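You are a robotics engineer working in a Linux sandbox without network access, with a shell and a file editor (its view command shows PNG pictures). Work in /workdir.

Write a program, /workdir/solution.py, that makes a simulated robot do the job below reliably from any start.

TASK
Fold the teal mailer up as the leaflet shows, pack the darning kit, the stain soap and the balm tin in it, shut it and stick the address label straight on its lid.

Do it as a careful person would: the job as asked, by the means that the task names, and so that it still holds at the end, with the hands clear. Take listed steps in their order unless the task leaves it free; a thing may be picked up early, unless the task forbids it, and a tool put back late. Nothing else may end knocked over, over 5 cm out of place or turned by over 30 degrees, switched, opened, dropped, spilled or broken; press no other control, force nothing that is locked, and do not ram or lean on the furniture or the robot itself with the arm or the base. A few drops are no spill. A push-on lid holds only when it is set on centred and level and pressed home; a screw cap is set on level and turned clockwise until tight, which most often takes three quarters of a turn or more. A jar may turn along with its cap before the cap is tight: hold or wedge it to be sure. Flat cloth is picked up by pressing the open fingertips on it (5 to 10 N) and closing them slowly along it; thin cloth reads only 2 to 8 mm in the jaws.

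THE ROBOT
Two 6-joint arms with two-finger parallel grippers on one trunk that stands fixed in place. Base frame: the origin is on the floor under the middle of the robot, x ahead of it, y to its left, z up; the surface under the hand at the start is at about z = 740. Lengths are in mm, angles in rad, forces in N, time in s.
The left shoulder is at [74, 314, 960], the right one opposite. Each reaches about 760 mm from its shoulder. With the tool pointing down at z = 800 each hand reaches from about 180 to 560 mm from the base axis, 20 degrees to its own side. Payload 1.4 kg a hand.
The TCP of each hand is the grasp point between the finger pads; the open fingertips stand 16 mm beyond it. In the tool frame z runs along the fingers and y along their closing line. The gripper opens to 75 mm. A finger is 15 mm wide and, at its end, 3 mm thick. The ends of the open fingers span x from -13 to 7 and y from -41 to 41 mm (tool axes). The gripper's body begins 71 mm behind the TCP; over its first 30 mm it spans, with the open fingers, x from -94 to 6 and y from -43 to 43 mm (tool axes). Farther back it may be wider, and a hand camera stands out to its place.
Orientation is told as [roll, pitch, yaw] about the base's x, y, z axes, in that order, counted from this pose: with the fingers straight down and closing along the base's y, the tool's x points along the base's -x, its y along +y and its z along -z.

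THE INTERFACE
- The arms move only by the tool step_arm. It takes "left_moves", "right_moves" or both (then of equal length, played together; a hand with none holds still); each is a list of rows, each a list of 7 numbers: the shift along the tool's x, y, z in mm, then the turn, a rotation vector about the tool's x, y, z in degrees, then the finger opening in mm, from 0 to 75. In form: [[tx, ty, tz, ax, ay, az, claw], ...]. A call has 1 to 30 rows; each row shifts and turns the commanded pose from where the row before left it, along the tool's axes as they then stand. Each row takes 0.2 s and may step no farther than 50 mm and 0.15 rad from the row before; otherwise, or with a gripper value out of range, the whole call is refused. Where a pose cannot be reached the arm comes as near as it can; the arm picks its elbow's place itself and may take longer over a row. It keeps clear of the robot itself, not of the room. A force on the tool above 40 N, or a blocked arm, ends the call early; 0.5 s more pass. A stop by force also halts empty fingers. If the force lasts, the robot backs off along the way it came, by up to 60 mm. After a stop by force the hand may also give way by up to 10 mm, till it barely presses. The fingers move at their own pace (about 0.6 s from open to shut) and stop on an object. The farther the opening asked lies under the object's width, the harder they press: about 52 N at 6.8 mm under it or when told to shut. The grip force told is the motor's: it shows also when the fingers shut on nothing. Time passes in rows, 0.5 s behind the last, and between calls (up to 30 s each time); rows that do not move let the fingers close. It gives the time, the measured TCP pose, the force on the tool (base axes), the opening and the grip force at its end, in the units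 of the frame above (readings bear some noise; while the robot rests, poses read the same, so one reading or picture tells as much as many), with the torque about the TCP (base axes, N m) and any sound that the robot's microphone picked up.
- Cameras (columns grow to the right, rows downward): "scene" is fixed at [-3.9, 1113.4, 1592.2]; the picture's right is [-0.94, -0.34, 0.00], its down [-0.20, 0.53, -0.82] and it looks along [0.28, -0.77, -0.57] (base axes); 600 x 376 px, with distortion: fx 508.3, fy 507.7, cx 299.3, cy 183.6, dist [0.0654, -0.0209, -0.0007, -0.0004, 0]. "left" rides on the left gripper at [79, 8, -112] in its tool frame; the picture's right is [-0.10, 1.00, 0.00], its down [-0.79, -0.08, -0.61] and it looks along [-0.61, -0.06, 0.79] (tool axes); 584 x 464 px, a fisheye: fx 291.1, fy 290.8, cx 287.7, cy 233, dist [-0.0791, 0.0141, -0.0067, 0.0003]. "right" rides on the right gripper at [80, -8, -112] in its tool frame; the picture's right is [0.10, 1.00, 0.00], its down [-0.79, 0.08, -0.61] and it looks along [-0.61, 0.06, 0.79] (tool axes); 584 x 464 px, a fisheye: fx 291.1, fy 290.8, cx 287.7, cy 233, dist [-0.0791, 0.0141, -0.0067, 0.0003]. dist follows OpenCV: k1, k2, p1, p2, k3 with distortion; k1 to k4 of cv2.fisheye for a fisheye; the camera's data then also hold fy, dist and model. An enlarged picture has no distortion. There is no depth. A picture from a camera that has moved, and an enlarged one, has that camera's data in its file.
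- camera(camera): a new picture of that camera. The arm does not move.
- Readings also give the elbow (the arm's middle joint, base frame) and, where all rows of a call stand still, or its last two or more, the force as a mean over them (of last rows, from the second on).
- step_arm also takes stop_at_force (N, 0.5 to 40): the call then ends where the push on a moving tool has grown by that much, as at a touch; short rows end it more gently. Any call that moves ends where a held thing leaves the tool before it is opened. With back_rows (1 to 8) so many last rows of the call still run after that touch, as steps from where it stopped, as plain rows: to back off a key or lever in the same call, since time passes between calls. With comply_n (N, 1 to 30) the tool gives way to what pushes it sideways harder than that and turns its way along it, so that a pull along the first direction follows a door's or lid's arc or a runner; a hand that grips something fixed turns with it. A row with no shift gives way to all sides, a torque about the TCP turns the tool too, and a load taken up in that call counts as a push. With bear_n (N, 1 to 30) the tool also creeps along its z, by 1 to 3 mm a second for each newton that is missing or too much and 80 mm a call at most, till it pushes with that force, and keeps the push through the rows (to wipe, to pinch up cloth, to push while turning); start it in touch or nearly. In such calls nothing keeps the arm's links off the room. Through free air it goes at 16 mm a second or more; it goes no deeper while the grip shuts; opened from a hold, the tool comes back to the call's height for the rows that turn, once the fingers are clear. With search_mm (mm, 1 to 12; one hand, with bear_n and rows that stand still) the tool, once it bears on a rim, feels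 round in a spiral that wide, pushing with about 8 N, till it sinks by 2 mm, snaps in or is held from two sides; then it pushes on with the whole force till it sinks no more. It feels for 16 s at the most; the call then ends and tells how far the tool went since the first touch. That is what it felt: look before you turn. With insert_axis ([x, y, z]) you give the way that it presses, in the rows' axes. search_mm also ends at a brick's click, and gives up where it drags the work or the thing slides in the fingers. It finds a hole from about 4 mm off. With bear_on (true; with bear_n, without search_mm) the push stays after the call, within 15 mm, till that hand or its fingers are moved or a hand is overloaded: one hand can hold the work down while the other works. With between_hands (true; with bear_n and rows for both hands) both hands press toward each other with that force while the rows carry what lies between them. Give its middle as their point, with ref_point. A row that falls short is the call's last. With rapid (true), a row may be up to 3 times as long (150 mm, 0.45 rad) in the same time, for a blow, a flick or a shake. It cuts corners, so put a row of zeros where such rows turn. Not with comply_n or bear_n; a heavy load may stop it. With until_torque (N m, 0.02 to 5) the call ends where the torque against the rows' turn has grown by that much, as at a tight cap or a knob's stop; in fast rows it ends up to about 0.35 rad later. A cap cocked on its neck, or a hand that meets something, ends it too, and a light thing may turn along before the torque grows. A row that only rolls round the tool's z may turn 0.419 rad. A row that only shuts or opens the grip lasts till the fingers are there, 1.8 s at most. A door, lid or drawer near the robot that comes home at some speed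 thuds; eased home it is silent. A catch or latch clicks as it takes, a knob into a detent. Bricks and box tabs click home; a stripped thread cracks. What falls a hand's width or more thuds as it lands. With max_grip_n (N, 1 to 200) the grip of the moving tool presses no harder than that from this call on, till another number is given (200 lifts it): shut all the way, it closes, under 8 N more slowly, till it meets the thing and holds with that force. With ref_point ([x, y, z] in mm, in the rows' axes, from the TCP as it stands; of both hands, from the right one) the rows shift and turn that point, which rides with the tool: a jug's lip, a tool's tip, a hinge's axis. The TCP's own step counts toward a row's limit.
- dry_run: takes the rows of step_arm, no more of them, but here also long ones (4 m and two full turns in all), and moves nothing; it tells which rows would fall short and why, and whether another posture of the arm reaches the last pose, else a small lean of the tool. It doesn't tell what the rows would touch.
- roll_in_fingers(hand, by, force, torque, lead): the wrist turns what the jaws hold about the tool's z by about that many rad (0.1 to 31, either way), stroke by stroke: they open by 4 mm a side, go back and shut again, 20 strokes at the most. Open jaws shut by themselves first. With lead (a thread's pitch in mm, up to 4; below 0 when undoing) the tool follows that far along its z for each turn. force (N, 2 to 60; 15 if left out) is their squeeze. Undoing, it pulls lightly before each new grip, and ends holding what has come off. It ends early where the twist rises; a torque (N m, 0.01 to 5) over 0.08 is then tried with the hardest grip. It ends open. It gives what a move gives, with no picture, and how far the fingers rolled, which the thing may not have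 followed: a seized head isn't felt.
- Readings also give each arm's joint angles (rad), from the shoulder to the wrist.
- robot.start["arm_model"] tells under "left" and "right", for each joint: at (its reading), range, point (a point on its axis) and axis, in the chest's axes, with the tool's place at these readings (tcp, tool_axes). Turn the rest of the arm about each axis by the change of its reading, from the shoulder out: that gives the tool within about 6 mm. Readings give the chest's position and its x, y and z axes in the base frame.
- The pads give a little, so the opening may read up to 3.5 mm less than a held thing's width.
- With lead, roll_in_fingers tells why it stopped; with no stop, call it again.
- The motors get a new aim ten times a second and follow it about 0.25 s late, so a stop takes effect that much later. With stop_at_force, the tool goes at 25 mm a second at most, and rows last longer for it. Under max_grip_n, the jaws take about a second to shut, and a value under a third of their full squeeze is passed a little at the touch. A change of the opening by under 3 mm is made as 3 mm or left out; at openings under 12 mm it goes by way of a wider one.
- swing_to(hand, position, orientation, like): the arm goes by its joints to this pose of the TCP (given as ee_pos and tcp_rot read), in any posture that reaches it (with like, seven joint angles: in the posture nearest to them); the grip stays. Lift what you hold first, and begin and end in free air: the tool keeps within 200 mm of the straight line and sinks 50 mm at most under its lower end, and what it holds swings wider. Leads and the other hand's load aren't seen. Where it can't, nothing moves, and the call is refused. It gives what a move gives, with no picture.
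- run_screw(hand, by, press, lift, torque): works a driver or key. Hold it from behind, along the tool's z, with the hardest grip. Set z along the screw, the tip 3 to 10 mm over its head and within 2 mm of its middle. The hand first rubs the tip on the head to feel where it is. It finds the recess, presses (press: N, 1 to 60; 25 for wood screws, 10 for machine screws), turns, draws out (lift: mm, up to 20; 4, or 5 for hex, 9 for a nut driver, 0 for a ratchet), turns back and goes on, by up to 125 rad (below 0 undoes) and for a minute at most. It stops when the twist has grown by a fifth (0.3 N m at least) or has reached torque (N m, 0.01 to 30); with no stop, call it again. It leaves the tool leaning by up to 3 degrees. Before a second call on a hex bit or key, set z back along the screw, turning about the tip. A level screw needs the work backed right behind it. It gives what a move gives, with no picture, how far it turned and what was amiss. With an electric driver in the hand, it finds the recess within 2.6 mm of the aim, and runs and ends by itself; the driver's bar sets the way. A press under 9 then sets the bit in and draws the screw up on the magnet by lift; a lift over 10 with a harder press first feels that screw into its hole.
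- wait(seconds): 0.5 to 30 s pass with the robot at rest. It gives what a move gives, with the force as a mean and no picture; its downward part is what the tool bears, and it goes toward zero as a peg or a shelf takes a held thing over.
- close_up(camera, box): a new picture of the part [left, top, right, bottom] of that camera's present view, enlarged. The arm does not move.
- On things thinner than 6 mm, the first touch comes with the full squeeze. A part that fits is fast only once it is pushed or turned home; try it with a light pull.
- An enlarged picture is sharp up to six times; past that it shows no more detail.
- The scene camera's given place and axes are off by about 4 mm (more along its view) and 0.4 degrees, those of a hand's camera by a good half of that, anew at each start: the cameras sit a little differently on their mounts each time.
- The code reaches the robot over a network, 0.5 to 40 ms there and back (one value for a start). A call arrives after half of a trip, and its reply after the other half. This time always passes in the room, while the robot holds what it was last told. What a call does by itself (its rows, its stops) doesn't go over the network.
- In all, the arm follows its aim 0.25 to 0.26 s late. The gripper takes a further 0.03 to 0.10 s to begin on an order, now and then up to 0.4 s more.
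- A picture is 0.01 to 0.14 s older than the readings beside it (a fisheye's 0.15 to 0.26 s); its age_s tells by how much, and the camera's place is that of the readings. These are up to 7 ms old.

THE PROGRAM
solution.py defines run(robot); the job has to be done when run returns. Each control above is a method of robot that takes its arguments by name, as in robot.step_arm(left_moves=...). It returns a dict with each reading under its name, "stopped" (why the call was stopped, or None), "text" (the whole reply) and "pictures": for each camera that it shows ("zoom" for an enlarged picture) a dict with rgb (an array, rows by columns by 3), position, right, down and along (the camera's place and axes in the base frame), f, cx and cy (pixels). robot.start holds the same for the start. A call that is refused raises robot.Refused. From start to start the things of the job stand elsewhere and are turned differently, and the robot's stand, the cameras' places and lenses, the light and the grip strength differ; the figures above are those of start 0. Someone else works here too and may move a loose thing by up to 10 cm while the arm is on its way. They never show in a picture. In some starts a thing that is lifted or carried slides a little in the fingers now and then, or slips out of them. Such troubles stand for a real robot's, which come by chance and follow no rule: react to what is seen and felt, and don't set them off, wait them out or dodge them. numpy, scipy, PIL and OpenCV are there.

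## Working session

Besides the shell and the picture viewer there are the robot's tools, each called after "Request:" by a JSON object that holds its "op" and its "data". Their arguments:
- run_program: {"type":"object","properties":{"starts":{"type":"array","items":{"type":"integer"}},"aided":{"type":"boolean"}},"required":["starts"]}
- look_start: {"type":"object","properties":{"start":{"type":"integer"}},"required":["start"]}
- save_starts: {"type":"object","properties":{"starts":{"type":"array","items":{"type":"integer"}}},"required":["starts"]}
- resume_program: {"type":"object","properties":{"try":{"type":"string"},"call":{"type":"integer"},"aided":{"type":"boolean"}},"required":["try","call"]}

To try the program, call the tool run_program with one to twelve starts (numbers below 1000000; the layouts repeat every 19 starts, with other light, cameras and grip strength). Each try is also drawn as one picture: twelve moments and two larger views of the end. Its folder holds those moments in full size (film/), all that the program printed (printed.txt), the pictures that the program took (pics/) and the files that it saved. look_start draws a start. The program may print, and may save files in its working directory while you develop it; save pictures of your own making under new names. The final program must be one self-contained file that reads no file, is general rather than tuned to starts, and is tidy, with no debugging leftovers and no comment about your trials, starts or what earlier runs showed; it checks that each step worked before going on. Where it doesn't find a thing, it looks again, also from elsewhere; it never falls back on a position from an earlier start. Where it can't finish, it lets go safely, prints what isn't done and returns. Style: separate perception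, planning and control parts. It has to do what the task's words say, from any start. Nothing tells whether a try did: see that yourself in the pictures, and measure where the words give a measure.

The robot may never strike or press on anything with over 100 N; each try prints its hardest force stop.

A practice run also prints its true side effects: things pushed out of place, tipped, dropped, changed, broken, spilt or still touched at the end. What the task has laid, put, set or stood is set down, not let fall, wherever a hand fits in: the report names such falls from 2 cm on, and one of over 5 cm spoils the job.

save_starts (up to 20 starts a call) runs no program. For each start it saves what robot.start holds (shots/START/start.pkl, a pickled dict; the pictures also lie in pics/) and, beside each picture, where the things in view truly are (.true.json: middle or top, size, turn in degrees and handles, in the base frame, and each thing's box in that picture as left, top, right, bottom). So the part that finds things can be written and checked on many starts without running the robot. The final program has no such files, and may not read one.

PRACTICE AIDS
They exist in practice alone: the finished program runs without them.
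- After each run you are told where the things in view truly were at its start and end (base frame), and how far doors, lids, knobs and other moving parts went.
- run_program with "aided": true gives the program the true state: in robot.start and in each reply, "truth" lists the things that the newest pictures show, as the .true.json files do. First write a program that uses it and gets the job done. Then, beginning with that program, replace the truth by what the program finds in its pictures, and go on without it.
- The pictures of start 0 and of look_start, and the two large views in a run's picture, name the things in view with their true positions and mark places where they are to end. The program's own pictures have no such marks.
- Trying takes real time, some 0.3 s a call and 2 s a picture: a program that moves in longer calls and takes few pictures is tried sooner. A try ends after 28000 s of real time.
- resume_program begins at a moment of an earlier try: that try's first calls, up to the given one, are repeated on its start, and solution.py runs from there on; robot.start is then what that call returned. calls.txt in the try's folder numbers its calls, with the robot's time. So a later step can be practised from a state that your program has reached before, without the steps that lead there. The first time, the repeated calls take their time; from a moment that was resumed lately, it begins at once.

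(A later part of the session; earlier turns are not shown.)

```bash
cd /workdir; cat src/arms.py; cat logs.sh v.sh; cat dev.py
```

```text
import re
import numpy as np
from geom import *
from plans import *

SHORTFALL = re.compile(r'(left|right) hand out of reach.*?row (\d+).*?short by ([\d.]+) mm and ([\d.]+) rad')


class Stopped(Trouble):
    """The robot has ended a move early."""


class Arm:
    """One arm: its readings, its commanded pose, and the calibration between read and true poses.

    The calibration holds six joint offsets (degrees), the shift and turn of the arm's foot and
    the shift and turn of the camera on its mount (mm, degrees).
    """
    SAG = np.radians([0, 0.08, 0.12, 0.3, 0, 0])
    STIFFNESS = vec(80, 80, 80, 10, 10, 10)

    def __init__(self, name, start):
        self.name = name
        self.chain = Chain(start['arm_model'][name], np.array(start['chest position']))
        self.calibration = np.zeros(18)
        self.update(start)
        self.set_command(self.read)
        self.opening, self.in_doubt = self.width, False

    def update(self, reply):
        n = self.name
        self.read = pose(reply[n + '_ee_pos'], from_rpy(reply[n + '_tcp_rot']))
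        self.q = self.chain.ik(self.read, np.array(reply[n + '_joint angles'])[Chain.USED], 4)[0]
        self.joints, self.width = reply[n + '_joint angles'], reply[n + '_gripper_width']
        self.grip = reply[n + '_grasp_force']

    def sag(self, q):
        """How far the joints give beyond their readings under the arm's own weight."""
        T, P, A = self.chain.frames(q)
        weights = [(12, (P[1] + P[2]) / 2), (10, (P[2] + P[3]) / 2), (4.5, (P[3] + P[4]) / 2),
                   (4, P[5]), (7, apply(T, (-40, 0, -100)))]
        torque = np.zeros(6)
        for j in (1, 2, 3):
            for w, c in weights[j - 1:]:
                torque[j] += w * (A[j][1] * (c - P[j])[0] - A[j][0] * (c - P[j])[1]) / 1000
        return self.SAG * torque

    def foot(self, c):
        p = self.chain.point[0]
        R = exp_rot(np.radians(c[9:12]))
        return pose(p - R @ p + c[6:9], R)

    def true_at(self, q, calibration=None, sag=None):
        c = self.calibration if calibration is None else calibration
        return self.foot(c) @ self.chain.fk(q + np.radians(c[:6]) + (self.sag(q) if sag is None else sag))

    def joints_for(self, T, seed):
        """Motor angles near the seed that put the tool truly at T, and what is left of the error."""
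        c = self.calibration
        offset = np.radians(c[:6])
        q, error = self.chain.ik(inv(self.foot(c)) @ T, seed + offset)
        return q - offset - self.sag(q), error

    def posture(self, T):
        """Motor angles for T, without the sag or the limits; None where it is too far."""
        q = self.chain.solve(inv(self.foot(self.calibration)) @ T)
        return None if q is None else q - np.radians(self.calibration[:6])

    @property
    def pose(self):
        return self.true_at(self.q)

    def lead(self, q, push):
        """How far the motors' aim has to lead for the fingertips to exert a force."""
        T, J = self.chain.jacobian(q)
        return J.T @ np.r_[push, np.cross(TIP * T[:3, 2], push)] / 1000 / self.STIFFNESS

    def set_command(self, T):
        self.command, self.command_q = T, self.chain.ik(T, self.q)[0]
        self.push, self.aim = np.zeros(3), self.true_at(self.command_q)

    def settle(self, command, q, way):
        self.command, self.command_q = command, q
        self.aim, self.opening, self.push = way.T, way.opening, way.push

    def calibrate(self, calibration):
        self.calibration = calibration
        self.set_command(self.command)


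def nearest_on_path(poses, T):
    between = [blend(A, B, s) for A, B in zip(poses, poses[1:]) for s in np.linspace(0, 1, 9)]
    return min(between, key=lambda P: np.hypot(*gap(P, T)))


class Mover:
    """Moves the hands along true poses in the base frame."""

    def __init__(self, robot):
        self.robot = robot
        self.arms = {h: Arm(h, robot.start) for h in SIDE}
        self.time = robot.start['time_s']
        self.clicks = 0

    def __getitem__(self, hand):
        return self.arms[hand]

    def take(self, reply):
        self.time = reply['time_s']
        self.clicks += sum(line.count('click') for line in reply['text'].split('\n') if line.startswith('heard'))
        for arm in self.arms.values():
            arm.update(reply)
        return reply

    def wait(self, seconds):
        self.take(self.robot.wait(seconds=float(np.clip(seconds, 0.5, 30))))

    def state(self, hand):
        arm = self[hand]
        return Way(arm.aim, arm.opening, arm.push)

    def rows_through(self, paths, speed, turn):
        """Rows of (motor angles, waypoint) through the waypoints, of which each hand has equally many."""
        rows = {h: [] for h in paths}
        at = {h: self.state(h) for h in paths}
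        q = {h: self[h].command_q for h in paths}
        for ways in zip(*paths.values()):
            to = {h: (way if isinstance(way, Way) else Way(way)).after(at[h]) for h, way in zip(paths, ways)}
            seconds = max(max(*(gap(at[h].T, to[h].T) / vec(speed, turn)), abs(to[h].opening - at[h].opening) / 70,
                              np.linalg.norm(to[h].push - at[h].push) / 20) for h in paths)
            n = max(1, int(np.ceil(seconds * 5 - 0.01)))
            for h in paths:
                a, b, arm = at[h], to[h], self[h]
                for s in np.arange(1, n + 1) / n:
                    way = a.toward(b, s)
                    q[h], error = arm.joints_for(way.T, q[h])
                    if error > 10 or arm.chain.margin(q[h]) < -0.12:
                        raise Trouble(f'the {h} hand cannot reach {np.round(way.T[:3, 3])}')
                    led = q[h] + arm.lead(q[h], way.push)
                    rows[h].append((np.clip(led, *(arm.chain.range + (0.03, -0.03)).T), way))
            at = to
        return rows

    def refined(self, rows):
        """The rows, with those split that step farther than the robot allows."""
        out = {h: [] for h in rows}
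        last = {h: self[h].command_q for h in rows}
        for row in zip(*rows.values()):
            row = dict(zip(rows, row))
            n = 1 + int(max(max(gap(self[h].chain.fk(last[h]), self[h].chain.fk(q)) / vec(46, 8.2))
                            for h, (q, _) in row.items()))
            for h, (q, way) in row.items():
                out[h] += [(last[h] + (q - last[h]) * (i + 1) / n, way) for i in range(n)]
                last[h] = q
        return out

    def send(self, rows, options):
        """One call of up to 30 rows; gives the reply and the poses that were asked for."""
        poses = {h: [self[h].command] + [self[h].chain.fk(q) for q, _ in r] for h, r in rows.items()}
        moves = {}
        for h, P in poses.items():
            steps = [inv(A) @ B for A, B in zip(P, P[1:])]
            moves[h + '_moves'] = [[*np.round(D[:3, 3], 4).tolist(), *np.round(np.degrees(rotvec(D[:3, :3])), 4).tolist(),
                                    round(float(np.clip(way.opening, 0, 75)), 1)] for D, (_, way) in zip(steps, rows[h])]
        return self.take(self.robot.step_arm(**moves, **options)), poses

    def fall_short(self, rows, poses, shortfalls):
        """Notes where the robot has left the aims, when it has cut a row short and dropped the rest; gives that row."""
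        row = min(int(row) for _, row, _, _ in shortfalls)
        missing = {hand: vec(float(mm), np.degrees(float(rad))) for hand, _, mm, rad in shortfalls}
        for h, P in poses.items():
            arm, step = self[h], np.array(gap(P[row - 1], P[row]))
            share = 1 - np.clip(missing.get(h, np.zeros(2)) @ step / (step @ step + 1e-9), 0, 1)
            (q, before), (_, after) = ([(arm.command_q, self.state(h))] + rows[h])[row - 1:row + 1]
            command = blend(P[row - 1], P[row], share)
            arm.settle(command, arm.chain.ik(command, q)[0], before.toward(after, share))
            arm.in_doubt |= h in missing
        return row

    def play(self, rows, rest=0, slack=6.0, **options):
        """Sends the rows; tells whether all of them ran. It goes on where a held thing has left or a row fell short by slack."""
        rows = {h: r + r[-1:] * rest for h, r in rows.items()}
        resumed = 0
        while len(next(iter(rows.values()))):
            rows = self.refined(rows)
            reply, poses = self.send({h: r[:30] for h, r in rows.items()}, options)
            stopped, shortfalls = reply['stopped'] or '', SHORTFALL.findall(reply['text'])
            idle = {h: (self[h].command_q, self.state(h)) for h in SIDE if h not in rows}
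            if 'now the measured' in stopped:
                for arm in self.arms.values():
                    arm.set_command(arm.read)
                if 'left the tool' not in stopped or resumed > 3:
                    if idle:
                        self.play({h: [row] for h, row in idle.items()})
                    return False
                done = int(re.search(r'row (\d+)', stopped).group(1))
                rows.update({h: [row] * len(next(iter(rows.values()))) for h, row in idle.items()})
            elif shortfalls:
                done = self.fall_short(rows, poses, shortfalls)
                if resumed > 15 or any(max(float(mm), 90 * float(rad)) > slack for _, _, mm, rad in shortfalls):
                    return False
                if done >= len(next(iter(rows.values()))) - rest:
                    rows = {h: [(self[h].command_q, r[-1][1])] * max(rest, 1) for h, r in rows.items()}
                    done = 0
            elif stopped or 'out of reach' in reply['text']:
                for h, P in poses.items():
                    self[h].set_command(nearest_on_path(P, self[h].read))
                    self[h].in_doubt = True
                return False
            else:
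                for h, r in rows.items():
                    self[h].settle(poses[h][-1], *r[:30][-1])
                rows = {h: r[30:] for h, r in rows.items()}
                continue
            resumed += 1
            rows = {h: r[min(done, len(r) - 1):] for h, r in rows.items()}
        return True

    def move(self, paths, speed=150, turn=36, rest=0, **options):
        """Straight lines through each hand's waypoints, at speed (mm/s) and turn (degrees/s) at the most."""
        paths = {h: p if isinstance(p, list) else [p] for h, p in paths.items()}
        if not self.play(self.rows_through(paths, speed, turn), rest, 35, **options):
            raise Stopped(f'the {" and ".join(paths)} hand was stopped on its way')

    def go(self, hand, path, **options):
        self.move({hand: path}, **options)

    def press(self, hand, force, rest=2):
        """Bears down with that force, or with as much of it as the robot allows."""
        self.play(self.rows_through({hand: [Way(push=(0, 0, -force))]}, 60, 20), rest)

    def swing(self, hand, postures, opening=None, rest=0):
        """Goes by the joints through the postures."""
        arm, rows = self[hand], []
        opening = arm.opening if opening is None else opening
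        for a, b in zip([arm.command_q] + postures, postures):
            P = arm.chain.fk(np.linspace(a, b, 11))
            n = 1 + int((np.array([gap(A, B) for A, B in zip(P, P[1:])]) * 10 / (40, 7.8)).max())
            rows += [(q, Way(arm.true_at(q), opening, np.zeros(3))) for q in np.linspace(a, b, n + 1)[1:]]
        if not self.play({hand: rows}, rest):
            raise Stopped(f'the {hand} arm was stopped on its way')
        if arm.in_doubt:
            self.confirm_aim(arm)

    def confirm_aim(self, arm):
        """Tells the robot an arm's aim outright, since rows only add to an aim that it may have changed."""
        try:
            self.take(self.robot.swing_to(hand=arm.name, position=arm.command[:3, 3].tolist(), like=list(arm.joints),
                                          orientation=[float(a) for a in to_rpy(arm.command[:3, :3])]))
            arm.in_doubt = False
        except self.robot.Refused:
            pass
#!/bin/bash
# logs.sh N [grep pattern]: logs of the newest N runs
cd /workdir; for d in $(ls -d runs/*/ | sort -V | tail -${1:-1}); do echo "#### $d"; grep -E "${2:-.}" $d/log.txt | cut -c1-${3:-250}; done
#!/bin/bash
# v.sh K from-pattern lines: compact verbose logs
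cd /workdir; for d in $(ls -d runs/*/ | sort -V | tail -${1:-1}); do echo "#### $d"; sed -n "/${2:-.}/,\$p" $d/log.txt | grep -v 'held thing' | sed -E 's/ [0-9]+,-?[0-9]+,-?[0-9]+ t0//; s/ (lfe|lbe|rfe|rbe)(89|90)//g; s/ lw-[0-9]+//; s/ 14<inspect.*//; s/ _move.*<_run_code.*//; s/ +/ /g' | cut -c1-${4:-150} | head -${3:-30}; done


# DEVELOPMENT HARNESS
import os, sys, pickle, time as _time, traceback, builtins
np.set_printoptions(precision=1, suppress=True, linewidth=220)
_log = open('log.txt', 'w')
def say(*a): builtins.print(*a, file=_log, flush=True)
SHORT = {'front wall': 'front', 'back wall': 'back', 'tuck flap': 'tuck'}
def _short(n):
    n = n[12:]; n = SHORT.get(n, n)
    return n.replace(' lid wing', ' wing').replace(' wall top', ' top').replace(' wall', '')
def _abbr(n): return {'front': 'F', 'back': 'B', 'lid': 'L', 'tuck': 'T'}.get(n) or ''.join(w[0] for w in n.split())
def _fs(f): return ' '.join('%s%.0f' % (_abbr(k), v) for k, v in f.items() if abs(v) > 1.5)
def _key(r): return '%.1f_%.0f_%.0f' % (r['time_s'], sum(r['left_ee_pos']), sum(r['right_ee_pos']))
class Spy:
    def __init__(s, robot):
        s.robot, s.start, s.truth, s.all, s.calls, s.key, s.kcall, s.G = robot, dict(robot.start), [], {}, 0, None, 0, np.eye(4)
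        s.Refused = getattr(robot, 'Refused', Exception); s.note(robot.start); s.now = robot.start['time_s']
    def note(s, r):
        if r.get('truth'):
            s.truth = r['truth']; s.all.update({t['name']: t for t in r['truth']})
        s.now = r.get('time_s', 0) or getattr(s, 'now', 0)
    def __getattr__(s, name):
        def call(**k):
            r = getattr(s.robot, name)(**k); s.calls += 1; s.note(r)
            if name == 'step_arm':
                s.key, s.kcall, s.last = _key(r), s.calls, r
                bad = [l for l in r['text'].split('\n') if 'out of reach' in l]
                if r['stopped'] or bad: say('   STOP call', s.calls, (r['stopped'] or '')[:150], [b[:200] for b in bad], _where())
                for l in r['text'].split('\n'):
                    if l.startswith('heard'): say('   ', l, _where())
            return r
        return call
    def thing(s, name):
        t = s.all.get(name)
        return t and s.G @ pose((*t['centre'][:2], t['centre'][2] - t['size'][2] / 2), rot(EZ, t['yaw'] + (90 if name in ('teal mailer', 'address label') else 0)))
    def folds(s): return {_short(t['name']): t['now'] for t in s.truth if 'now' in t and t['name'].startswith('teal')}
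    def brief(s):
        T = s.thing('teal mailer'); f = s.folds()
        return '' if T is None else 'TRUE %.0f,%.0f,%.0f t%g %s' % (T[0, 3], T[1, 3], heading(T), s.all['teal mailer']['tilt'], _fs({k: f[k] for k in PANELS if k in f}))
def _where(): return '<'.join('%s:%d' % (f.name, f.lineno) for f in traceback.extract_stack()[::-1] if f.name not in ('_where', 'call', 'send', 'play', 'move', 'go', 'swing', 'run', '<module>', 'wrapped', 'attempt'))[:70]
def _err(T, U, period=360): return 'none' if T is None or U is None else '%s %.0f' % ((inv(U) @ T)[:3, 3], wrap(heading(T) - heading(U), period))
def _save(job, spy, index):
    state = dict(index=index, G=spy.G, all=spy.all, calls=spy.kcall, start={k: v for k, v in spy.first.items() if k != 'truth'},
                 arms={h: {k: v for k, v in vars(a).items() if k != 'chain'} for h, a in job.mover.arms.items()},
                 eyes=(job.eyes.mount, job.eyes.scene_error, job.eyes.table), mailer=(job.room.mailer.T, job.room.mailer.folds),
                 room={k: v for k, v in vars(job.room).items() if k != 'mailer'},
                 job={k: v for k, v in vars(job).items() if k not in ('mover', 'eyes', 'room')})
    os.makedirs('/tmp/states', exist_ok=True); pickle.dump(state, open('/tmp/states/' + spy.key, 'wb')); pickle.dump(state, open('state%02d.pkl' % index, 'wb'))
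def _load(spy):
    want = np.array(_key(spy.start).split('_'), float)
    near = [f for f in os.listdir('/tmp/states') if (np.abs(np.array(f.split('_'), float) - want) <= (.25, 1, 1)).all()]
    return pickle.load(open(max(('/tmp/states/' + f for f in near), key=os.path.getmtime), 'rb'))
def restore(spy, s):
    spy.start, spy.G, spy.all, spy.calls = s['start'], s['G'], s['all'] | spy.all, s['calls']; job = Job(spy)
    for h, v in s['arms'].items(): vars(job.mover[h]).update(v)
    job.eyes.mount, job.eyes.scene_error, job.eyes.table = s['eyes']
    vars(job.room).update(s['room']); job.room.mailer = Mailer(*s['mailer']); vars(job).update(s['job'])
    return job
def run(robot):
    global SPY
    SPY = spy = Spy(robot); first = 0
    if robot.start['time_s'] > 0:
        s = _load(spy); job = restore(spy, s); first = s['index']; job.mover.take(robot.start); spy.key, spy.kcall = _key(robot.start), spy.calls
    else: job = Job(spy)
    spy.first, spy.job = spy.start, job; t0 = _time.process_time()
    exec(open('/workdir/hooks.py').read(), globals())
    try:
        for i, step in list(enumerate(job.steps()))[first:LAST + 1]:
            name = getattr(step, '__name__', None) or step.func.__name__ + str(step.args)
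            if i: _save(job, spy, i)
            say('== %d %s call %d t=%.0f' % (i, name, spy.kcall, spy.now), spy.brief())
            step(); after(job, spy, i)
        if spy.key: _save(job, spy, i + 1)
        say('== END call %d t=%.0f cpu %.0f' % (spy.kcall, spy.now, _time.process_time() - t0), spy.brief())
    except Exception as e:
        say('FAIL', repr(e), [(f.name, f.lineno) for f in traceback.extract_tb(e.__traceback__)][1:], 'call', spy.calls, spy.brief())
        failed(job, spy)
```

```bash
cd /workdir; python3 build.py dev; wc -l solution.py
```

```text
2763 lines
2763 solution.py
```

Request:
{"op": "run_program", "data": {"starts": [8,11,12,13,15,16], "aided": true}}

```text
start 8: the program ran to its end; ended at 320 s after 153 calls; force stops 0; side effects: care parcel front is still touched; picture: runs/124_start8/film.png
truly, at the start (base frame, mm): teal mailer middle [375.0, 11.0, 741.0], turned -107.0 degrees; darning kit middle [364.0, 318.0, 748.0], turned -55.0 degrees; teal mailer inside top [379.0, 10.0, 743.0], turned -107.0 degrees; stain soap middle [547.0, 312.0, 748.0], turned -142.0 degrees; balm tin middle [652.0, 316.0, 748.0], turned 17.0 degrees; address label middle [439.0, -367.0, 815.0], turned -68.0 degrees; teal mailer right front ear middle [245.0, -84.0, 741.0], turned to -0.0 degrees (shut 90.0, open 0.0); teal mailer right outer wall middle [334.0, -121.0, 741.0], turned to 0.0 degrees (shut 90.0, open 0.0); teal mailer front wall middle [281.0, 39.0, 741.0], turned to 0.0 degrees (shut 90.0, open 0.0); teal mailer right wall top middle [324.0, -157.0, 741.0], turned to 0.0 degrees (shut 90.0, open 0.0); teal mailer right inner wall middle [313.0, -192.0, 741.0], turned to 0.0 degrees (shut 90.0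, open 0.0); teal mailer left front ear middle [320.0, 162.0, 741.0], turned to -0.0 degrees (shut 90.0, open 0.0); teal mailer right back ear middle [429.0, -141.0, 741.0], turned to 0.0 degrees (shut 90.0, open 0.0); teal mailer left wall top middle [426.0, 178.0, 741.0], turned to 0.0 degrees (shut 90.0, open 0.0); teal mailer left inner wall middle [437.0, 213.0, 741.0], turned to 0.0 degrees (shut 90.0, open 0.0); teal mailer left outer wall middle [415.0, 142.0, 741.0], turned to 0.0 degrees (shut 90.0, open 0.0)
truly, at the end (base frame, mm): teal mailer middle [425.0, 6.0, 741.0], turned -96.0 degrees; darning kit middle [472.0, 427.0, 748.0], turned 18.0 degrees; teal mailer inside top [429.0, 6.0, 743.0], turned -96.0 degrees; stain soap middle [547.0, 312.0, 748.0], turned -142.0 degrees; balm tin middle [417.0, 524.0, 748.0], turned 57.0 degrees; address label middle [439.0, -367.0, 815.0], turned -68.0 degrees; teal mailer right front ear middle [346.0, -114.0, 774.0], turned to 0.8 degrees (shut 90.0, open 0.0); teal mailer front wall middle [359.0, 14.0, 775.0], turned to 85.8 degrees (shut 90.0, open 0.0); teal mailer left inner wall middle [448.0, 217.0, 742.0], turned to 0.0 degrees (shut 90.0, open 0.0); teal mailer right outer wall middle [411.0, -130.0, 742.0], turned to 0.0 degrees (shut 90.0, open 0.0); teal mailer left wall top middle [444.0, 180.0, 742.0], turned to 0.0 degrees (shut 90.0, open 0.0); teal mailer left back ear middle [520.0, 120.0, 774.0], turned to -35.2 degrees (shut 90.0, open 0.0); teal mailer right wall top middle [407.0, -167.0, 742.0], turned to 0.7 degrees (shut 90.0, open 0.0); teal mailer left outer wall middle [440.0, 143.0, 742.0], turned to 0.0 degrees (shut 90.0, open 0.0); teal mailer left lid wing middle [508.0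, 115.0, 873.0], turned to -7.4 degrees (shut 90.0, open 0.0); teal mailer back wall middle [490.0, -1.0, 776.0], turned to 88.9 degrees (shut 90.0, open 0.0)
truly, parts that move: teal mailer right front ear turns from 90 (shut) to 0 (open) degrees: -0 at the start, -0 to 2 on the way, 0.8 at the end; teal mailer right outer wall turns from 90 (shut) to 0 (open) degrees: 0 at the start, 0 to 2.5 on the way, 0 at the end; teal mailer front wall turns from 90 (shut) to 0 (open) degrees: 0 at the start, 0 to 86.7 on the way, 85.8 at the end; teal mailer right wall top turns from 90 (shut) to 0 (open) degrees: 0 at the start, 0 to 0.9 on the way, 0.7 at the end; teal mailer right inner wall turns from 90 (shut) to 0 (open) degrees: 0 at the start, 0 to 0.7 on the way, 0.6 at the end; teal mailer left front ear turns from 90 (shut) to 0 (open) degrees: -0 at the start, -0 to 155.4 on the way, 92.4 at the end; teal mailer right back ear turns from 90 (shut) to 0 (open) degrees: 0 at the start, -77.1 to 1.3 on the way, -31 at the end; teal mailer left wall top turns from 90 (shut) to 0 (open) degrees: 0 at the start, 0 to 0.1 on the way, 0 at the end

start 11: the program ran to its end; ended at 882 s after 400 calls; force stops 0; side effects: none; picture: runs/124_start11/film.png
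truly, at the start (base frame, mm): teal mailer middle [428.0, -69.0, 741.0], turned -76.0 degrees; darning kit middle [644.0, 237.0, 748.0], turned -69.0 degrees; teal mailer inside top [432.0, -68.0, 743.0], turned -76.0 degrees; stain soap middle [404.0, 330.0, 748.0], turned 71.0 degrees; balm tin middle [552.0, 347.0, 748.0], turned -132.0 degrees; address label middle [348.0, -375.0, 815.0], turned -108.0 degrees; teal mailer left inner wall middle [376.0, 137.0, 741.0], turned to 0.0 degrees (shut 90.0, open 0.0); teal mailer front wall middle [333.0, -93.0, 741.0], turned to 0.0 degrees (shut 90.0, open 0.0); teal mailer left wall top middle [385.0, 101.0, 741.0], turned to 0.0 degrees (shut 90.0, open 0.0); teal mailer right front ear middle [366.0, -217.0, 741.0], turned to -0.0 degrees (shut 90.0, open 0.0); teal mailer left outer wall middle [394.0, 65.0, 741.0], turned to 0.0 degrees (shut 90.0, open 0.0); teal mailer left front ear middle [303.0, 32.0, 741.0], turned to -0.0 degrees (shut 90.0, open 0.0); teal mailer right outer wall middle [462.0, -202.0, 741.0], turned to 0.0 degrees (shut 90.0, open 0.0); teal mailer left back ear middle [490.0, 80.0, 741.0], turned to 0.0 degrees (shut 90.0, open 0.0); teal mailer right wall top middle [471.0, -238.0, 741.0], turned to 0.0 degrees (shut 90.0, open 0.0); teal mailer right inner wall middle [480.0, -274.0, 741.0], turned to 0.0 degrees (shut 90.0, open 0.0)
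truly, at the end (base frame, mm): teal mailer middle [397.0, 27.0, 741.0], turned -92.0 degrees; darning kit middle [406.0, 78.0, 751.0], turned -5.0 degrees; teal mailer inside top [401.0, 27.0, 743.0], turned -92.0 degrees; stain soap middle [398.0, -21.0, 751.0], turned 3.0 degrees; balm tin middle [406.0, 27.0, 751.0], turned 155.0 degrees; address label middle [396.0, 27.0, 809.0], turned -90.0 degrees; label feeder middle [384.0, -387.0, 777.0], turned -108.0 degrees; teal mailer left wall top middle [401.0, 127.0, 809.0], turned to 91.3 degrees (shut 90.0, open 0.0); teal mailer left front ear middle [365.0, 128.0, 775.0], turned to 89.6 degrees (shut 90.0, open 0.0); teal mailer left outer wall middle [401.0, 130.0, 776.0], turned to 89.6 degrees (shut 90.0, open 0.0); teal mailer left inner wall middle [401.0, 123.0, 776.0], turned to 88.1 degrees (shut 90.0, open 0.0); teal mailer left back ear middle [435.0, 126.0, 774.0], turned to 89.6 degrees (shut 90.0, open 0.0); teal mailer right wall top middle [394.0, -73.0, 809.0], turned to 92.4 degrees (shut 90.0, open 0.0); teal mailer right front ear middle [359.0, -72.0, 775.0], turned to 89.6 degrees (shut 90.0, open 0.0); teal mailer right outer wall middle [394.0, -77.0, 776.0], turned to 89.6 degrees (shut 90.0, open 0.0); teal mailer right inner wall middle [394.0, -69.0, 776.0], turned to 87.0 degrees (shut 90.0, open 0.0)
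truly, parts that move: teal mailer left inner wall turns from 90 (shut) to 0 (open) degrees: 0 at the start, 0 to 107.8 on the way, 88.1 at the end; teal mailer front wall turns from 90 (shut) to 0 (open) degrees: 0 at the start, 0 to 89.5 on the way, 89.3 at the end; teal mailer left wall top turns from 90 (shut) to 0 (open) degrees: 0 at the start, 0 to 98 on the way, 91.3 at the end; teal mailer right front ear turns from 90 (shut) to 0 (open) degrees: -0 at the start, -0 to 150.3 on the way, 89.6 at the end; teal mailer left outer wall turns from 90 (shut) to 0 (open) degrees: 0 at the start, -0.1 to 90.3 on the way, 89.6 at the end; teal mailer left front ear turns from 90 (shut) to 0 (open) degrees: -0 at the start, -0 to 152.9 on the way, 89.6 at the end; teal mailer right outer wall turns from 90 (shut) to 0 (open) degrees: 0 at the start, -3.4 to 89.9 on the way, 89.6 at the end; teal mailer left back ear turns from 90 (shut) to 0 (open) degrees: 0 at the start, -76.7 to 152 on the way, 89.6 at the end

start 12: the program ran to its end; ended at 910 s after 426 calls; force stops 1, the hardest at 68 N; side effects: none; picture: runs/124_start12/film.png
truly, at the start (base frame, mm): teal mailer middle [419.0, -77.0, 741.0], turned -69.0 degrees; darning kit middle [585.0, 331.0, 748.0], turned 175.0 degrees; teal mailer inside top [423.0, -76.0, 743.0], turned -69.0 degrees; stain soap middle [426.0, 310.0, 748.0], turned -90.0 degrees; balm tin middle [607.0, 203.0, 748.0], turned 22.0 degrees; address label middle [493.0, -417.0, 815.0], turned -93.0 degrees; label feeder middle [531.0, -419.0, 777.0], turned -93.0 degrees; teal mailer right front ear middle [374.0, -232.0, 741.0], turned to -0.0 degrees (shut 90.0, open 0.0); teal mailer right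 inner wall middle [494.0, -275.0, 741.0], turned to 0.0 degrees (shut 90.0, open 0.0); teal mailer right wall top middle [481.0, -241.0, 741.0], turned to 0.0 degrees (shut 90.0, open 0.0); teal mailer right outer wall middle [468.0, -206.0, 741.0], turned to 0.0 degrees (shut 90.0, open 0.0); teal mailer front wall middle [328.0, -112.0, 741.0], turned to 0.0 degrees (shut 90.0, open 0.0); teal mailer left inner wall middle [344.0, 121.0, 741.0], turned to 0.0 degrees (shut 90.0, open 0.0)
truly, at the end (base frame, mm): teal mailer middle [402.0, 25.0, 741.0], turned -92.0 degrees; darning kit middle [405.0, 77.0, 751.0], turned 176.0 degrees; teal mailer inside top [406.0, 25.0, 743.0], turned -92.0 degrees; balm tin middle [404.0, 27.0, 751.0], turned -4.0 degrees; address label middle [399.0, 28.0, 809.0], turned -92.0 degrees; label feeder middle [530.0, -419.0, 777.0], turned -93.0 degrees; teal mailer left wall top middle [405.0, 125.0, 809.0], turned to 92.7 degrees (shut 90.0, open 0.0); teal mailer left front ear middle [370.0, 127.0, 775.0], turned to 89.6 degrees (shut 90.0, open 0.0); teal mailer left outer wall middle [405.0, 129.0, 776.0], turned to 89.6 degrees (shut 90.0, open 0.0); teal mailer left inner wall middle [405.0, 122.0, 776.0], turned to 86.7 degrees (shut 90.0, open 0.0); teal mailer left lid wing middle [405.0, 112.0, 782.0], turned to 102.4 degrees (shut 90.0, open 0.0); teal mailer left back ear middle [440.0, 124.0, 774.0], turned to 89.6 degrees (shut 90.0, open 0.0); teal mailer right wall top middle [399.0, -75.0, 809.0], turned to 90.8 degrees (shut 90.0, open 0.0); teal mailer right front ear middle [363.0, -74.0, 775.0], turned to 89.6 degrees (shut 90.0, open 0.0); teal mailer right outer wall middle [398.0, -78.0, 776.0], turned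 to 89.6 degrees (shut 90.0, open 0.0); teal mailer right inner wall middle [399.0, -71.0, 776.0], turned to 88.5 degrees (shut 90.0, open 0.0)
truly, parts that move: teal mailer right front ear turns from 90 (shut) to 0 (open) degrees: -0 at the start, -0 to 151.7 on the way, 89.6 at the end; teal mailer right inner wall turns from 90 (shut) to 0 (open) degrees: 0 at the start, 0 to 109.2 on the way, 88.5 at the end; teal mailer right wall top turns from 90 (shut) to 0 (open) degrees: 0 at the start, 0 to 97.6 on the way, 90.8 at the end; teal mailer right outer wall turns from 90 (shut) to 0 (open) degrees: 0 at the start, -1.6 to 90.4 on the way, 89.6 at the end; teal mailer front wall turns from 90 (shut) to 0 (open) degrees: 0 at the start, 0 to 89.5 on the way, 89.3 at the end; teal mailer left inner wall turns from 90 (shut) to 0 (open) degrees: 0 at the start, 0 to 109.5 on the way, 86.7 at the end; teal mailer right back ear turns from 90 (shut) to 0 (open) degrees: 0 at the start, -77.2 to 166.5 on the way, 89.6 at the end; teal mailer back wall turns from 90 (shut) to 0 (open) degrees: -0 at the start, -0 to 161.9 on the way, 90.9 at the end

start 13: the program ran to its end; ended at 935 s after 428 calls; force stops 0; side effects: none; picture: runs/124_start13/film.png
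truly, at the start (base frame, mm): teal mailer middle [304.0, -39.0, 741.0], turned -105.0 degrees; darning kit middle [235.0, 346.0, 748.0], turned -147.0 degrees; teal mailer inside top [308.0, -40.0, 743.0], turned -105.0 degrees; stain soap middle [244.0, 216.0, 748.0], turned 119.0 degrees; balm tin middle [462.0, 290.0, 748.0], turned 47.0 degrees; address label middle [476.0, -380.0, 815.0], turned -122.0 degrees; teal mailer front wall middle [210.0, -13.0, 741.0], turned to 0.0 degrees (shut 90.0, open 0.0); teal mailer right outer wall middle [268.0, -171.0, 741.0], turned to 0.0 degrees (shut 90.0, open 0.0); teal mailer right front ear middle [177.0, -138.0, 741.0], turned to -0.0 degrees (shut 90.0, open 0.0); teal mailer back wall middle [399.0, -65.0, 741.0], turned to -0.0 degrees (shut 90.0, open 0.0); teal mailer left inner wall middle [360.0, 165.0, 741.0], turned to 0.0 degrees (shut 90.0, open 0.0); teal mailer right wall top middle [258.0, -208.0, 741.0], turned to 0.0 degrees (shut 90.0, open 0.0); teal mailer right back ear middle [364.0, -188.0, 741.0], turned to 0.0 degrees (shut 90.0, open 0.0); teal mailer left wall top middle [350.0, 130.0, 741.0], turned to 0.0 degrees (shut 90.0, open 0.0); teal mailer left outer wall middle [340.0, 94.0, 741.0], turned to 0.0 degrees (shut 90.0, open 0.0); teal mailer left front ear middle [245.0, 111.0, 741.0], turned to -0.0 degrees (shut 90.0, open 0.0)
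truly, at the end (base frame, mm): teal mailer middle [398.0, 39.0, 741.0], turned -91.0 degrees; stain soap middle [394.0, -10.0, 751.0], turned -179.0 degrees; balm tin middle [402.0, 35.0, 751.0], turned -34.0 degrees; address label middle [398.0, 40.0, 809.0], turned -91.0 degrees; label feeder middle [509.0, -400.0, 777.0], turned -122.0 degrees; teal mailer left wall top middle [400.0, 139.0, 809.0], turned to 92.7 degrees (shut 90.0, open 0.0); teal mailer left front ear middle [364.0, 139.0, 775.0], turned to 89.6 degrees (shut 90.0, open 0.0); teal mailer left outer wall middle [400.0, 142.0, 776.0], turned to 89.6 degrees (shut 90.0, open 0.0); teal mailer left inner wall middle [400.0, 135.0, 776.0], turned to 86.7 degrees (shut 90.0, open 0.0); teal mailer left lid wing middle [400.0, 125.0, 782.0], turned to 102.3 degrees (shut 90.0, open 0.0); teal mailer right wall top middle [397.0, -61.0, 810.0], turned to 90.0 degrees (shut 90.0, open 0.0); teal mailer right front ear middle [362.0, -61.0, 775.0], turned to 89.6 degrees (shut 90.0, open 0.0); teal mailer right outer wall middle [397.0, -65.0, 776.0], turned to 89.6 degrees (shut 90.0, open 0.0); teal mailer front wall middle [334.0, 40.0, 775.0], turned to 89.4 degrees (shut 90.0, open 0.0); teal mailer tuck flap middle [337.0, 40.0, 774.0], turned to 88.4 degrees (shut 90.0, open 0.0); teal mailer lid middle [399.0, 39.0, 807.0], turned to 91.2 degrees (shut 90.0, open 0.0)
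truly, parts that move: teal mailer front wall turns from 90 (shut) to 0 (open) degrees: 0 at the start, 0 to 89.5 on the way, 89.4 at the end; teal mailer right outer wall turns from 90 (shut) to 0 (open) degrees: 0 at the start, -1.9 to 90.4 on the way, 89.6 at the end; teal mailer right front ear turns from 90 (shut) to 0 (open) degrees: -0 at the start, -0 to 135 on the way, 89.6 at the end; teal mailer back wall turns from 90 (shut) to 0 (open) degrees: -0 at the start, -0 to 161.9 on the way, 90.9 at the end; teal mailer left inner wall turns from 90 (shut) to 0 (open) degrees: 0 at the start, 0 to 101.8 on the way, 86.7 at the end; teal mailer right wall top turns from 90 (shut) to 0 (open) degrees: 0 at the start, 0 to 97.9 on the way, 90 at the end; teal mailer right back ear turns from 90 (shut) to 0 (open) degrees: 0 at the start, -77.5 to 164.9 on the way, 89.6 at the end; teal mailer left wall top turns from 90 (shut) to 0 (open) degrees: 0 at the start, 0 to 97.7 on the way, 92.7 at the end

start 15: the program ran to its end; ended at 892 s after 417 calls; force stops 1, the hardest at 63 N; side effects: none; picture: runs/124_start15/film.png
truly, at the start (base frame, mm): teal mailer middle [394.0, -38.0, 741.0], turned -81.0 degrees; darning kit middle [384.0, 327.0, 748.0], turned 134.0 degrees; teal mailer inside top [398.0, -37.0, 743.0], turned -81.0 degrees; stain soap middle [509.0, 183.0, 748.0], turned -41.0 degrees; balm tin middle [555.0, 292.0, 748.0], turned 54.0 degrees; address label middle [356.0, -415.0, 815.0], turned -113.0 degrees; label feeder middle [391.0, -430.0, 777.0], turned -113.0 degrees; teal mailer right inner wall middle [428.0, -247.0, 741.0], turned to 0.0 degrees (shut 90.0, open 0.0); teal mailer right front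 ear middle [319.0, -181.0, 741.0], turned to -0.0 degrees (shut 90.0, open 0.0); teal mailer right wall top middle [422.0, -211.0, 741.0], turned to 0.0 degrees (shut 90.0, open 0.0); teal mailer right outer wall middle [416.0, -174.0, 741.0], turned to 0.0 degrees (shut 90.0, open 0.0); teal mailer left inner wall middle [360.0, 171.0, 741.0], turned to 0.0 degrees (shut 90.0, open 0.0)
truly, at the end (base frame, mm): teal mailer middle [394.0, 33.0, 741.0], turned -93.0 degrees; darning kit middle [398.0, 73.0, 751.0], turned 175.0 degrees; teal mailer inside top [398.0, 33.0, 743.0], turned -93.0 degrees; stain soap middle [389.0, -21.0, 751.0], turned 0.0 degrees; balm tin middle [396.0, 24.0, 751.0], turned -22.0 degrees; address label middle [397.0, 37.0, 809.0], turned -93.0 degrees; label feeder middle [391.0, -430.0, 777.0], turned -113.0 degrees; teal mailer left wall top middle [399.0, 133.0, 810.0], turned to 90.3 degrees (shut 90.0, open 0.0); teal mailer left front ear middle [363.0, 134.0, 775.0], turned to 89.6 degrees (shut 90.0, open 0.0); teal mailer left outer wall middle [399.0, 136.0, 776.0], turned to 89.6 degrees (shut 90.0, open 0.0); teal mailer left inner wall middle [398.0, 129.0, 776.0], turned to 89.1 degrees (shut 90.0, open 0.0); teal mailer left lid wing middle [398.0, 108.0, 788.0], turned to 129.9 degrees (shut 90.0, open 0.0); teal mailer left back ear middle [433.0, 131.0, 774.0], turned to 89.6 degrees (shut 90.0, open 0.0); teal mailer right wall top middle [389.0, -67.0, 809.0], turned to 92.7 degrees (shut 90.0, open 0.0); teal mailer right front ear middle [354.0, -66.0, 775.0], turned to 89.6 degrees (shut 90.0, open 0.0); teal mailer right outer wall middle [389.0, -71.0, 776.0], turned to 89.6 degrees (shut 90.0, open 0.0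)
truly, parts that move: teal mailer right inner wall turns from 90 (shut) to 0 (open) degrees: 0 at the start, 0 to 109.7 on the way, 86.7 at the end; teal mailer right front ear turns from 90 (shut) to 0 (open) degrees: -0 at the start, -0 to 151.2 on the way, 89.6 at the end; teal mailer right wall top turns from 90 (shut) to 0 (open) degrees: 0 at the start, 0 to 97.9 on the way, 92.7 at the end; teal mailer right outer wall turns from 90 (shut) to 0 (open) degrees: 0 at the start, 0 to 90.4 on the way, 89.6 at the end; teal mailer left inner wall turns from 90 (shut) to 0 (open) degrees: 0 at the start, 0 to 106.5 on the way, 89.1 at the end; teal mailer right back ear turns from 90 (shut) to 0 (open) degrees: 0 at the start, -77.4 to 162 on the way, 89.6 at the end; teal mailer front wall turns from 90 (shut) to 0 (open) degrees: 0 at the start, 0 to 89.5 on the way, 89.3 at the end; teal mailer back wall turns from 90 (shut) to 0 (open) degrees: -0 at the start, -0 to 161.9 on the way, 90.8 at the end

start 16: the program ran to its end; ended at 914 s after 405 calls; force stops 0; side effects: none; picture: runs/124_start16/film.png
truly, at the start (base frame, mm): teal mailer middle [356.0, 133.0, 741.0], turned -109.0 degrees; darning kit middle [411.0, 521.0, 748.0], turned 152.0 degrees; teal mailer inside top [359.0, 131.0, 743.0], turned -109.0 degrees; stain soap middle [674.0, 274.0, 748.0], turned 107.0 degrees; balm tin middle [299.0, 516.0, 748.0], turned 19.0 degrees; address label middle [558.0, -208.0, 815.0], turned -82.0 degrees; teal mailer right outer wall middle [310.0, 3.0, 741.0], turned to 0.0 degrees (shut 90.0, open 0.0); teal mailer right front ear middle [221.0, 43.0, 741.0], turned to -0.0 degrees (shut 90.0, open 0.0); teal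 mailer right wall top middle [297.0, -32.0, 741.0], turned to 0.0 degrees (shut 90.0, open 0.0); teal mailer right inner wall middle [285.0, -67.0, 741.0], turned to 0.0 degrees (shut 90.0, open 0.0); teal mailer front wall middle [263.0, 165.0, 741.0], turned to 0.0 degrees (shut 90.0, open 0.0); teal mailer right back ear middle [404.0, -21.0, 741.0], turned to 0.0 degrees (shut 90.0, open 0.0); teal mailer back wall middle [448.0, 100.0, 741.0], turned to -0.0 degrees (shut 90.0, open 0.0); teal mailer left inner wall middle [426.0, 332.0, 741.0], turned to 0.0 degrees (shut 90.0, open 0.0); teal mailer left front ear middle [307.0, 286.0, 741.0], turned to -0.0 degrees (shut 90.0, open 0.0); teal mailer left wall top middle [414.0, 297.0, 741.0], turned to 0.0 degrees (shut 90.0, open 0.0)
truly, at the end (base frame, mm): teal mailer middle [394.0, 15.0, 741.0], turned -94.0 degrees; stain soap middle [385.0, -33.0, 751.0], turned 175.0 degrees; address label middle [392.0, 14.0, 809.0], turned -93.0 degrees; teal mailer left wall top middle [401.0, 115.0, 809.0], turned to 91.3 degrees (shut 90.0, open 0.0); teal mailer left front ear middle [366.0, 118.0, 775.0], turned to 89.6 degrees (shut 90.0, open 0.0); teal mailer left outer wall middle [401.0, 118.0, 776.0], turned to 89.6 degrees (shut 90.0, open 0.0); teal mailer left inner wall middle [401.0, 111.0, 776.0], turned to 88.1 degrees (shut 90.0, open 0.0); teal mailer left lid wing middle [401.0, 101.0, 782.0], turned to 102.5 degrees (shut 90.0, open 0.0); teal mailer left back ear middle [436.0, 113.0, 774.0], turned to 89.6 degrees (shut 90.0, open 0.0); teal mailer right wall top middle [387.0, -85.0, 809.0], turned to 91.2 degrees (shut 90.0, open 0.0); teal mailer right front ear middle [352.0, -82.0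, 775.0], turned to 89.6 degrees (shut 90.0, open 0.0); teal mailer right outer wall middle [387.0, -88.0, 776.0], turned to 89.6 degrees (shut 90.0, open 0.0); teal mailer right inner wall middle [387.0, -81.0, 776.0], turned to 88.2 degrees (shut 90.0, open 0.0); teal mailer right lid wing middle [388.0, -71.0, 782.0], turned to 103.2 degrees (shut 90.0, open 0.0); teal mailer front wall middle [330.0, 20.0, 775.0], turned to 89.4 degrees (shut 90.0, open 0.0); teal mailer tuck flap middle [333.0, 19.0, 774.0], turned to 88.4 degrees (shut 90.0, open 0.0)
truly, parts that move: teal mailer right outer wall turns from 90 (shut) to 0 (open) degrees: 0 at the start, -0.6 to 90.1 on the way, 89.6 at the end; teal mailer right front ear turns from 90 (shut) to 0 (open) degrees: -0 at the start, -0 to 147.7 on the way, 89.6 at the end; teal mailer right wall top turns from 90 (shut) to 0 (open) degrees: 0 at the start, 0 to 97.8 on the way, 91.2 at the end; teal mailer right inner wall turns from 90 (shut) to 0 (open) degrees: 0 at the start, 0 to 111.3 on the way, 88.2 at the end; teal mailer front wall turns from 90 (shut) to 0 (open) degrees: 0 at the start, 0 to 89.5 on the way, 89.4 at the end; teal mailer right back ear turns from 90 (shut) to 0 (open) degrees: 0 at the start, -77 to 166.9 on the way, 89.6 at the end; teal mailer back wall turns from 90 (shut) to 0 (open) degrees: -0 at the start, -0 to 161.8 on the way, 90.9 at the end; teal mailer left inner wall turns from 90 (shut) to 0 (open) degrees: 0 at the start, 0 to 109.2 on the way, 88.1 at the end
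```

```bash
cd /workdir; ./logs.sh 6 'FAIL|STOP|heard|edge|label c|== (6|8|9|14|19|END)' 210 | grep -v "held thing"
```

```text
#### runs/124_start8/
== 6 fold_ears('left',) call 140 t=296 TRUE 418,12,-5 t0 F86 B89 rbe-31
  edge left front ear 97 92.4
FAIL Trouble('the left hand cannot reach [570. 171. 769.]') [('fold_ears', 2223), ('reach', 1938), ('follow', 1933), ('go', 1858), ('_move', 42), ('move', 1854), ('rows_through', 1770)] call 150 TRUE 418,9,-6 t
#### runs/124_start11/
== 6 fold_ears('left',) call 127 t=255 TRUE 411,10,-5 t0 F88 B88 rbe-34
  edge left front ear 93 90.8
  edge left back ear 91 90.3
== 8 roll_wall('left',) call 151 t=319 TRUE 411,2,-8 t0 F89 B92 lw-6 rbe-33
== 9 lock_wall('left',) call 155 t=332 TRUE 411,2,-8 t0 F88 lfe90 lbe90 lw-6 lo90 lt72 li108
    heard: click, click _move:42<lock_wall:2277<_run_code:88<_run_module_as_main:203
  edge right front ear 107 None
  edge right back ear None None
  edge right back ear 113 None
== 14 lock_wall('right',) call 215 t=479 TRUE 411,59,8 t0 lfe90 lbe90 lo90 lt93 li88 rfe90 rbe90 ro90 rt74 ri106
    heard: click, click _move:42<lock_wall:2276<_run_code:88<_run_module_as_main:203
== 19 stick_label call 365 t=812 TRUE 390,27,-2 t0 F89 B91 L91 T89 lfe90 lbe90 lw102 lo90 lt91 li88
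  label c376 onlid misfit 1.0 (array([-0.6, -1.9, -0.7]), array([ 1.7,  0.1, -2.7])) eye [-41.  67. 334.] true in box [ -4.  -3. 138.] 1.0 46
== 20 smooth_label call 384 t=852 TRUE 389,27,-2 t0 F89 B91 L91 T89 lbe90 lw102 lo90 lt91 li88 rt92
  label c399 onlid misfit 0.4 (array([-1.4,  0.4, -0.5]), array([0. , 0. , 1.3])) eye [-82.   9. 237.] true in box [-1. -0. 70.] 2.0 2
== END call 400 t=882 cpu 31 TRUE 388,27,-2 t0 lfe90 lbe90 lw102 lo90 lt91 li88 rfe90 ro90 rt92
#### runs/124_start12/
== 6 fold_ears('left',) call 143 t=281 TRUE 408,11,-6 t0 F89 B90 rbe-34
  edge left front ear 93 89.6
  edge left back ear 93 91.5
== 8 roll_wall('left',) call 167 t=345 TRUE 409,4,-8 t0 F88 B91 lw-9 rbe-34
== 9 lock_wall('left',) call 171 t=358 TRUE 408,2,-8 t0 F88 lfe90 lbe90 lw-9 lo90 lt71 li110
    heard: click, click _move:42<lock_wall:2278<_run_code:88<_run_module_as_main:203
  edge right front ear 107 None
  edge right back ear 111 None
== 14 lock_wall('right',) call 229 t=490 TRUE 403,58,8 t0 lfe90 lbe90 lo90 lt94 li86 rfe90 rbe90 ro90 rt72 ri108
    heard: click, click _move:42<lock_wall:2278<_run_code:88<_run_module_as_main:203
== 19 stick_label call 387 t=831 TRUE 400,27,-3 t0 F89 B91 L91 T88 lfe90 lw102 lt93 li87 rw130 rt91
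  label c398 onlid misfit 0.5 (array([ 5.5, -4.8,  0.1]), array([ 0.3, -1.9,  0.3])) eye [-56.  44. 363.] true in box [ -2.  -2. 132.] 1.0 47
== 20 smooth_label call 406 t=873 TRUE 400,27,-3 t0 B91 L91 lbe90 lw102 lt93 rbe90 rw130 ro90 rt91 ri88
  label c425 onlid misfit 0.7 (array([-3.7,  0.7, -1. ]), array([ 0. ,  0. , -1.4])) eye [-118.  164.  347.] true in box [-3.  3. 70.] 0.0 3
== END call 426 t=910 cpu 38 TRUE 400,27,-3 t0 lfe90 lbe90 lw102 lo90 lt93 li87 rfe90 ro90 rt91
#### runs/124_start13/
== 6 fold_ears('left',) call 147 t=318 TRUE 410,9,-5 t0 F89 B88 rbe-35
  edge left front ear 93 89.6
  edge left back ear 95 92.7
== 8 roll_wall('left',) call 171 t=382 TRUE 409,5,-7 t0 F88 B92 lw-8 rbe-35
    heard: click, click _move:42<pinch:1946<_pinch:30<roll_wall:2263<_run_code:88<_run_module_
== 9 lock_wall('left',) call 177 t=399 TRUE 410,3,-8 t0 F88 B91 lfe90 lbe90 lo90 lt80 li100
  edge right front ear 87 79.9
  edge right back ear 109 None
== 14 lock_wall('right',) call 228 t=514 TRUE 402,60,8 t0 lfe90 lbe90 lo90 lt95 li86 rfe90 rbe90 ro90 rt70 ri110
    heard: click, click _move:42<lock_wall:2282<_run_code:88<_run_module_as_main:203
== 19 stick_label call 393 t=864 TRUE 399,38,-1 t0 F89 B91 L91 T88 lfe90 lbe90 lw102 lo90 lt93 li87
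  label c404 onlid misfit 0.5 (array([ 4.1, -2.2, -0.7]), array([ 0.3, -1.3, -0.7])) eye [-46.  63. 340.] true in box [ -0.   1. 136.] 0.0 46
== 20 smooth_label call 412 t=906 TRUE 399,38,-1 t0 F89 B91 L91 T88 lbe90 lw102 lo90 lt93 li87 rt90
  label c427 onlid misfit 0.4 (array([-1.2,  0.8,  0.2]), array([ 0. ,  0. , -0.1])) eye [-89.   8. 242.] true in box [-0.  1. 70.] 0.0 2
== END call 428 t=935 cpu 41 TRUE 399,38,-1 t0 lfe90 lbe90 lw102 lo90 lt93 li87 rfe90 ro90 rt90
#### runs/124_start15/
== 6 fold_ears('left',) call 140 t=276 TRUE 416,11,-6 t0 F87 B92 rbe-35
  edge left front ear 93 90.0
  edge left back ear 95 93.2
== 8 roll_wall('left',) call 164 t=340 TRUE 413,7,-8 t0 F89 B92 lw-7 rbe-36
== 9 lock_wall('left',) call 168 t=353 TRUE 414,7,-8 t0 F88 lfe90 lbe90 lw-7 lo90 lt74 li106
    heard: click, click _move:42<lock_wall:2277<_run_code:88<_run_module_as_main:203
  edge right front ear 93 None
  edge right back ear 97 None
== 14 lock_wall('right',) call 222 t=476 TRUE 402,67,8 t0 lfe90 lbe90 lo90 lt92 li88 rfe90 rbe90 ro90 rt72 ri108
    heard: click, click _move:42<lock_wall:2278<_run_code:88<_run_module_as_main:203
== 19 stick_label call 382 t=815 TRUE 392,30,-3 t0 F89 B91 L91 T88 lw130 lo90 lt90 li89 rw103 rt93
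  label c393 onlid misfit 0.5 (array([ 4.7, -5. ,  0.3]), array([ 0.7, -1.7, -0.6])) eye [-44.  57. 312.] true in box [  3.   0. 130.] 0.0 46
== 20 smooth_label call 401 t=863 TRUE 391,30,-3 t0 B91 L91 lbe90 lw130 lt90 rbe90 rw103 ro90 rt93 ri87
  label c416 onlid misfit 0.4 (array([2.3, 3.8, 0.4]), array([ 0. ,  0. , -0.2])) eye [-85.   9. 289.] true in box [ 3.  4. 70.] 0.0 3
== END call 417 t=892 cpu 31 TRUE 391,30,-3 t0 lfe90 lbe90 lw130 lo90 lt90 li89 rfe90 ro90 rt93
#### runs/124_start16/
== 6 fold_ears('left',) call 132 t=299 TRUE 408,11,-5 t0 F89 B91 rbe-34
  edge left front ear 89 88.2
  edge left back ear 93 92.1
== 8 roll_wall('left',) call 156 t=362 TRUE 410,5,-8 t0 F88 B91 lw-8 rbe-34
== 9 lock_wall('left',) call 160 t=376 TRUE 411,3,-8 t0 F88 lfe90 lbe90 lw-8 lo90 lt72 li109
    heard: click, click _move:42<lock_wall:2278<_run_code:88<_run_module_as_main:203
  edge right front ear 91 87.0
  edge right back ear 105 None
== 14 lock_wall('right',) call 212 t=497 TRUE 414,188,7 t0 lfe90 lbe90 lo90 lt94 li86 rfe90 rbe90 ro90 rt69 ri111
    heard: click, click _move:42<lock_wall:2277<_run_code:88<_run_module_as_main:203
== 19 stick_label call 370 t=842 TRUE 397,24,-4 t0 F89 B91 L91 T88 lfe90 lbe90 lw102 lo90 lt91 li88
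  label c381 onlid misfit 0.6 (array([ 4.1, -6.6, -0.9]), array([ 0.5, -1.4, -0.8])) eye [-46.  65. 331.] true in box [  0.  -5. 130.] 1.0 46
== 20 smooth_label call 389 t=885 TRUE 397,24,-4 t0 F89 B91 L91 T88 lbe90 lw102 lo90 lt91 li88 rt91
  label c404 onlid misfit 0.3 (array([-2.6, -1. , -0.3]), array([0. , 0. , 0.8])) eye [-85.   7. 234.] true in box [-2. -1. 70.] 1.0 2
== END call 405 t=914 cpu 46 TRUE 397,24,-4 t0 lfe90 lbe90 lw102 lo90 lt91 li88 rfe90 ro90 rt91 ri88
```

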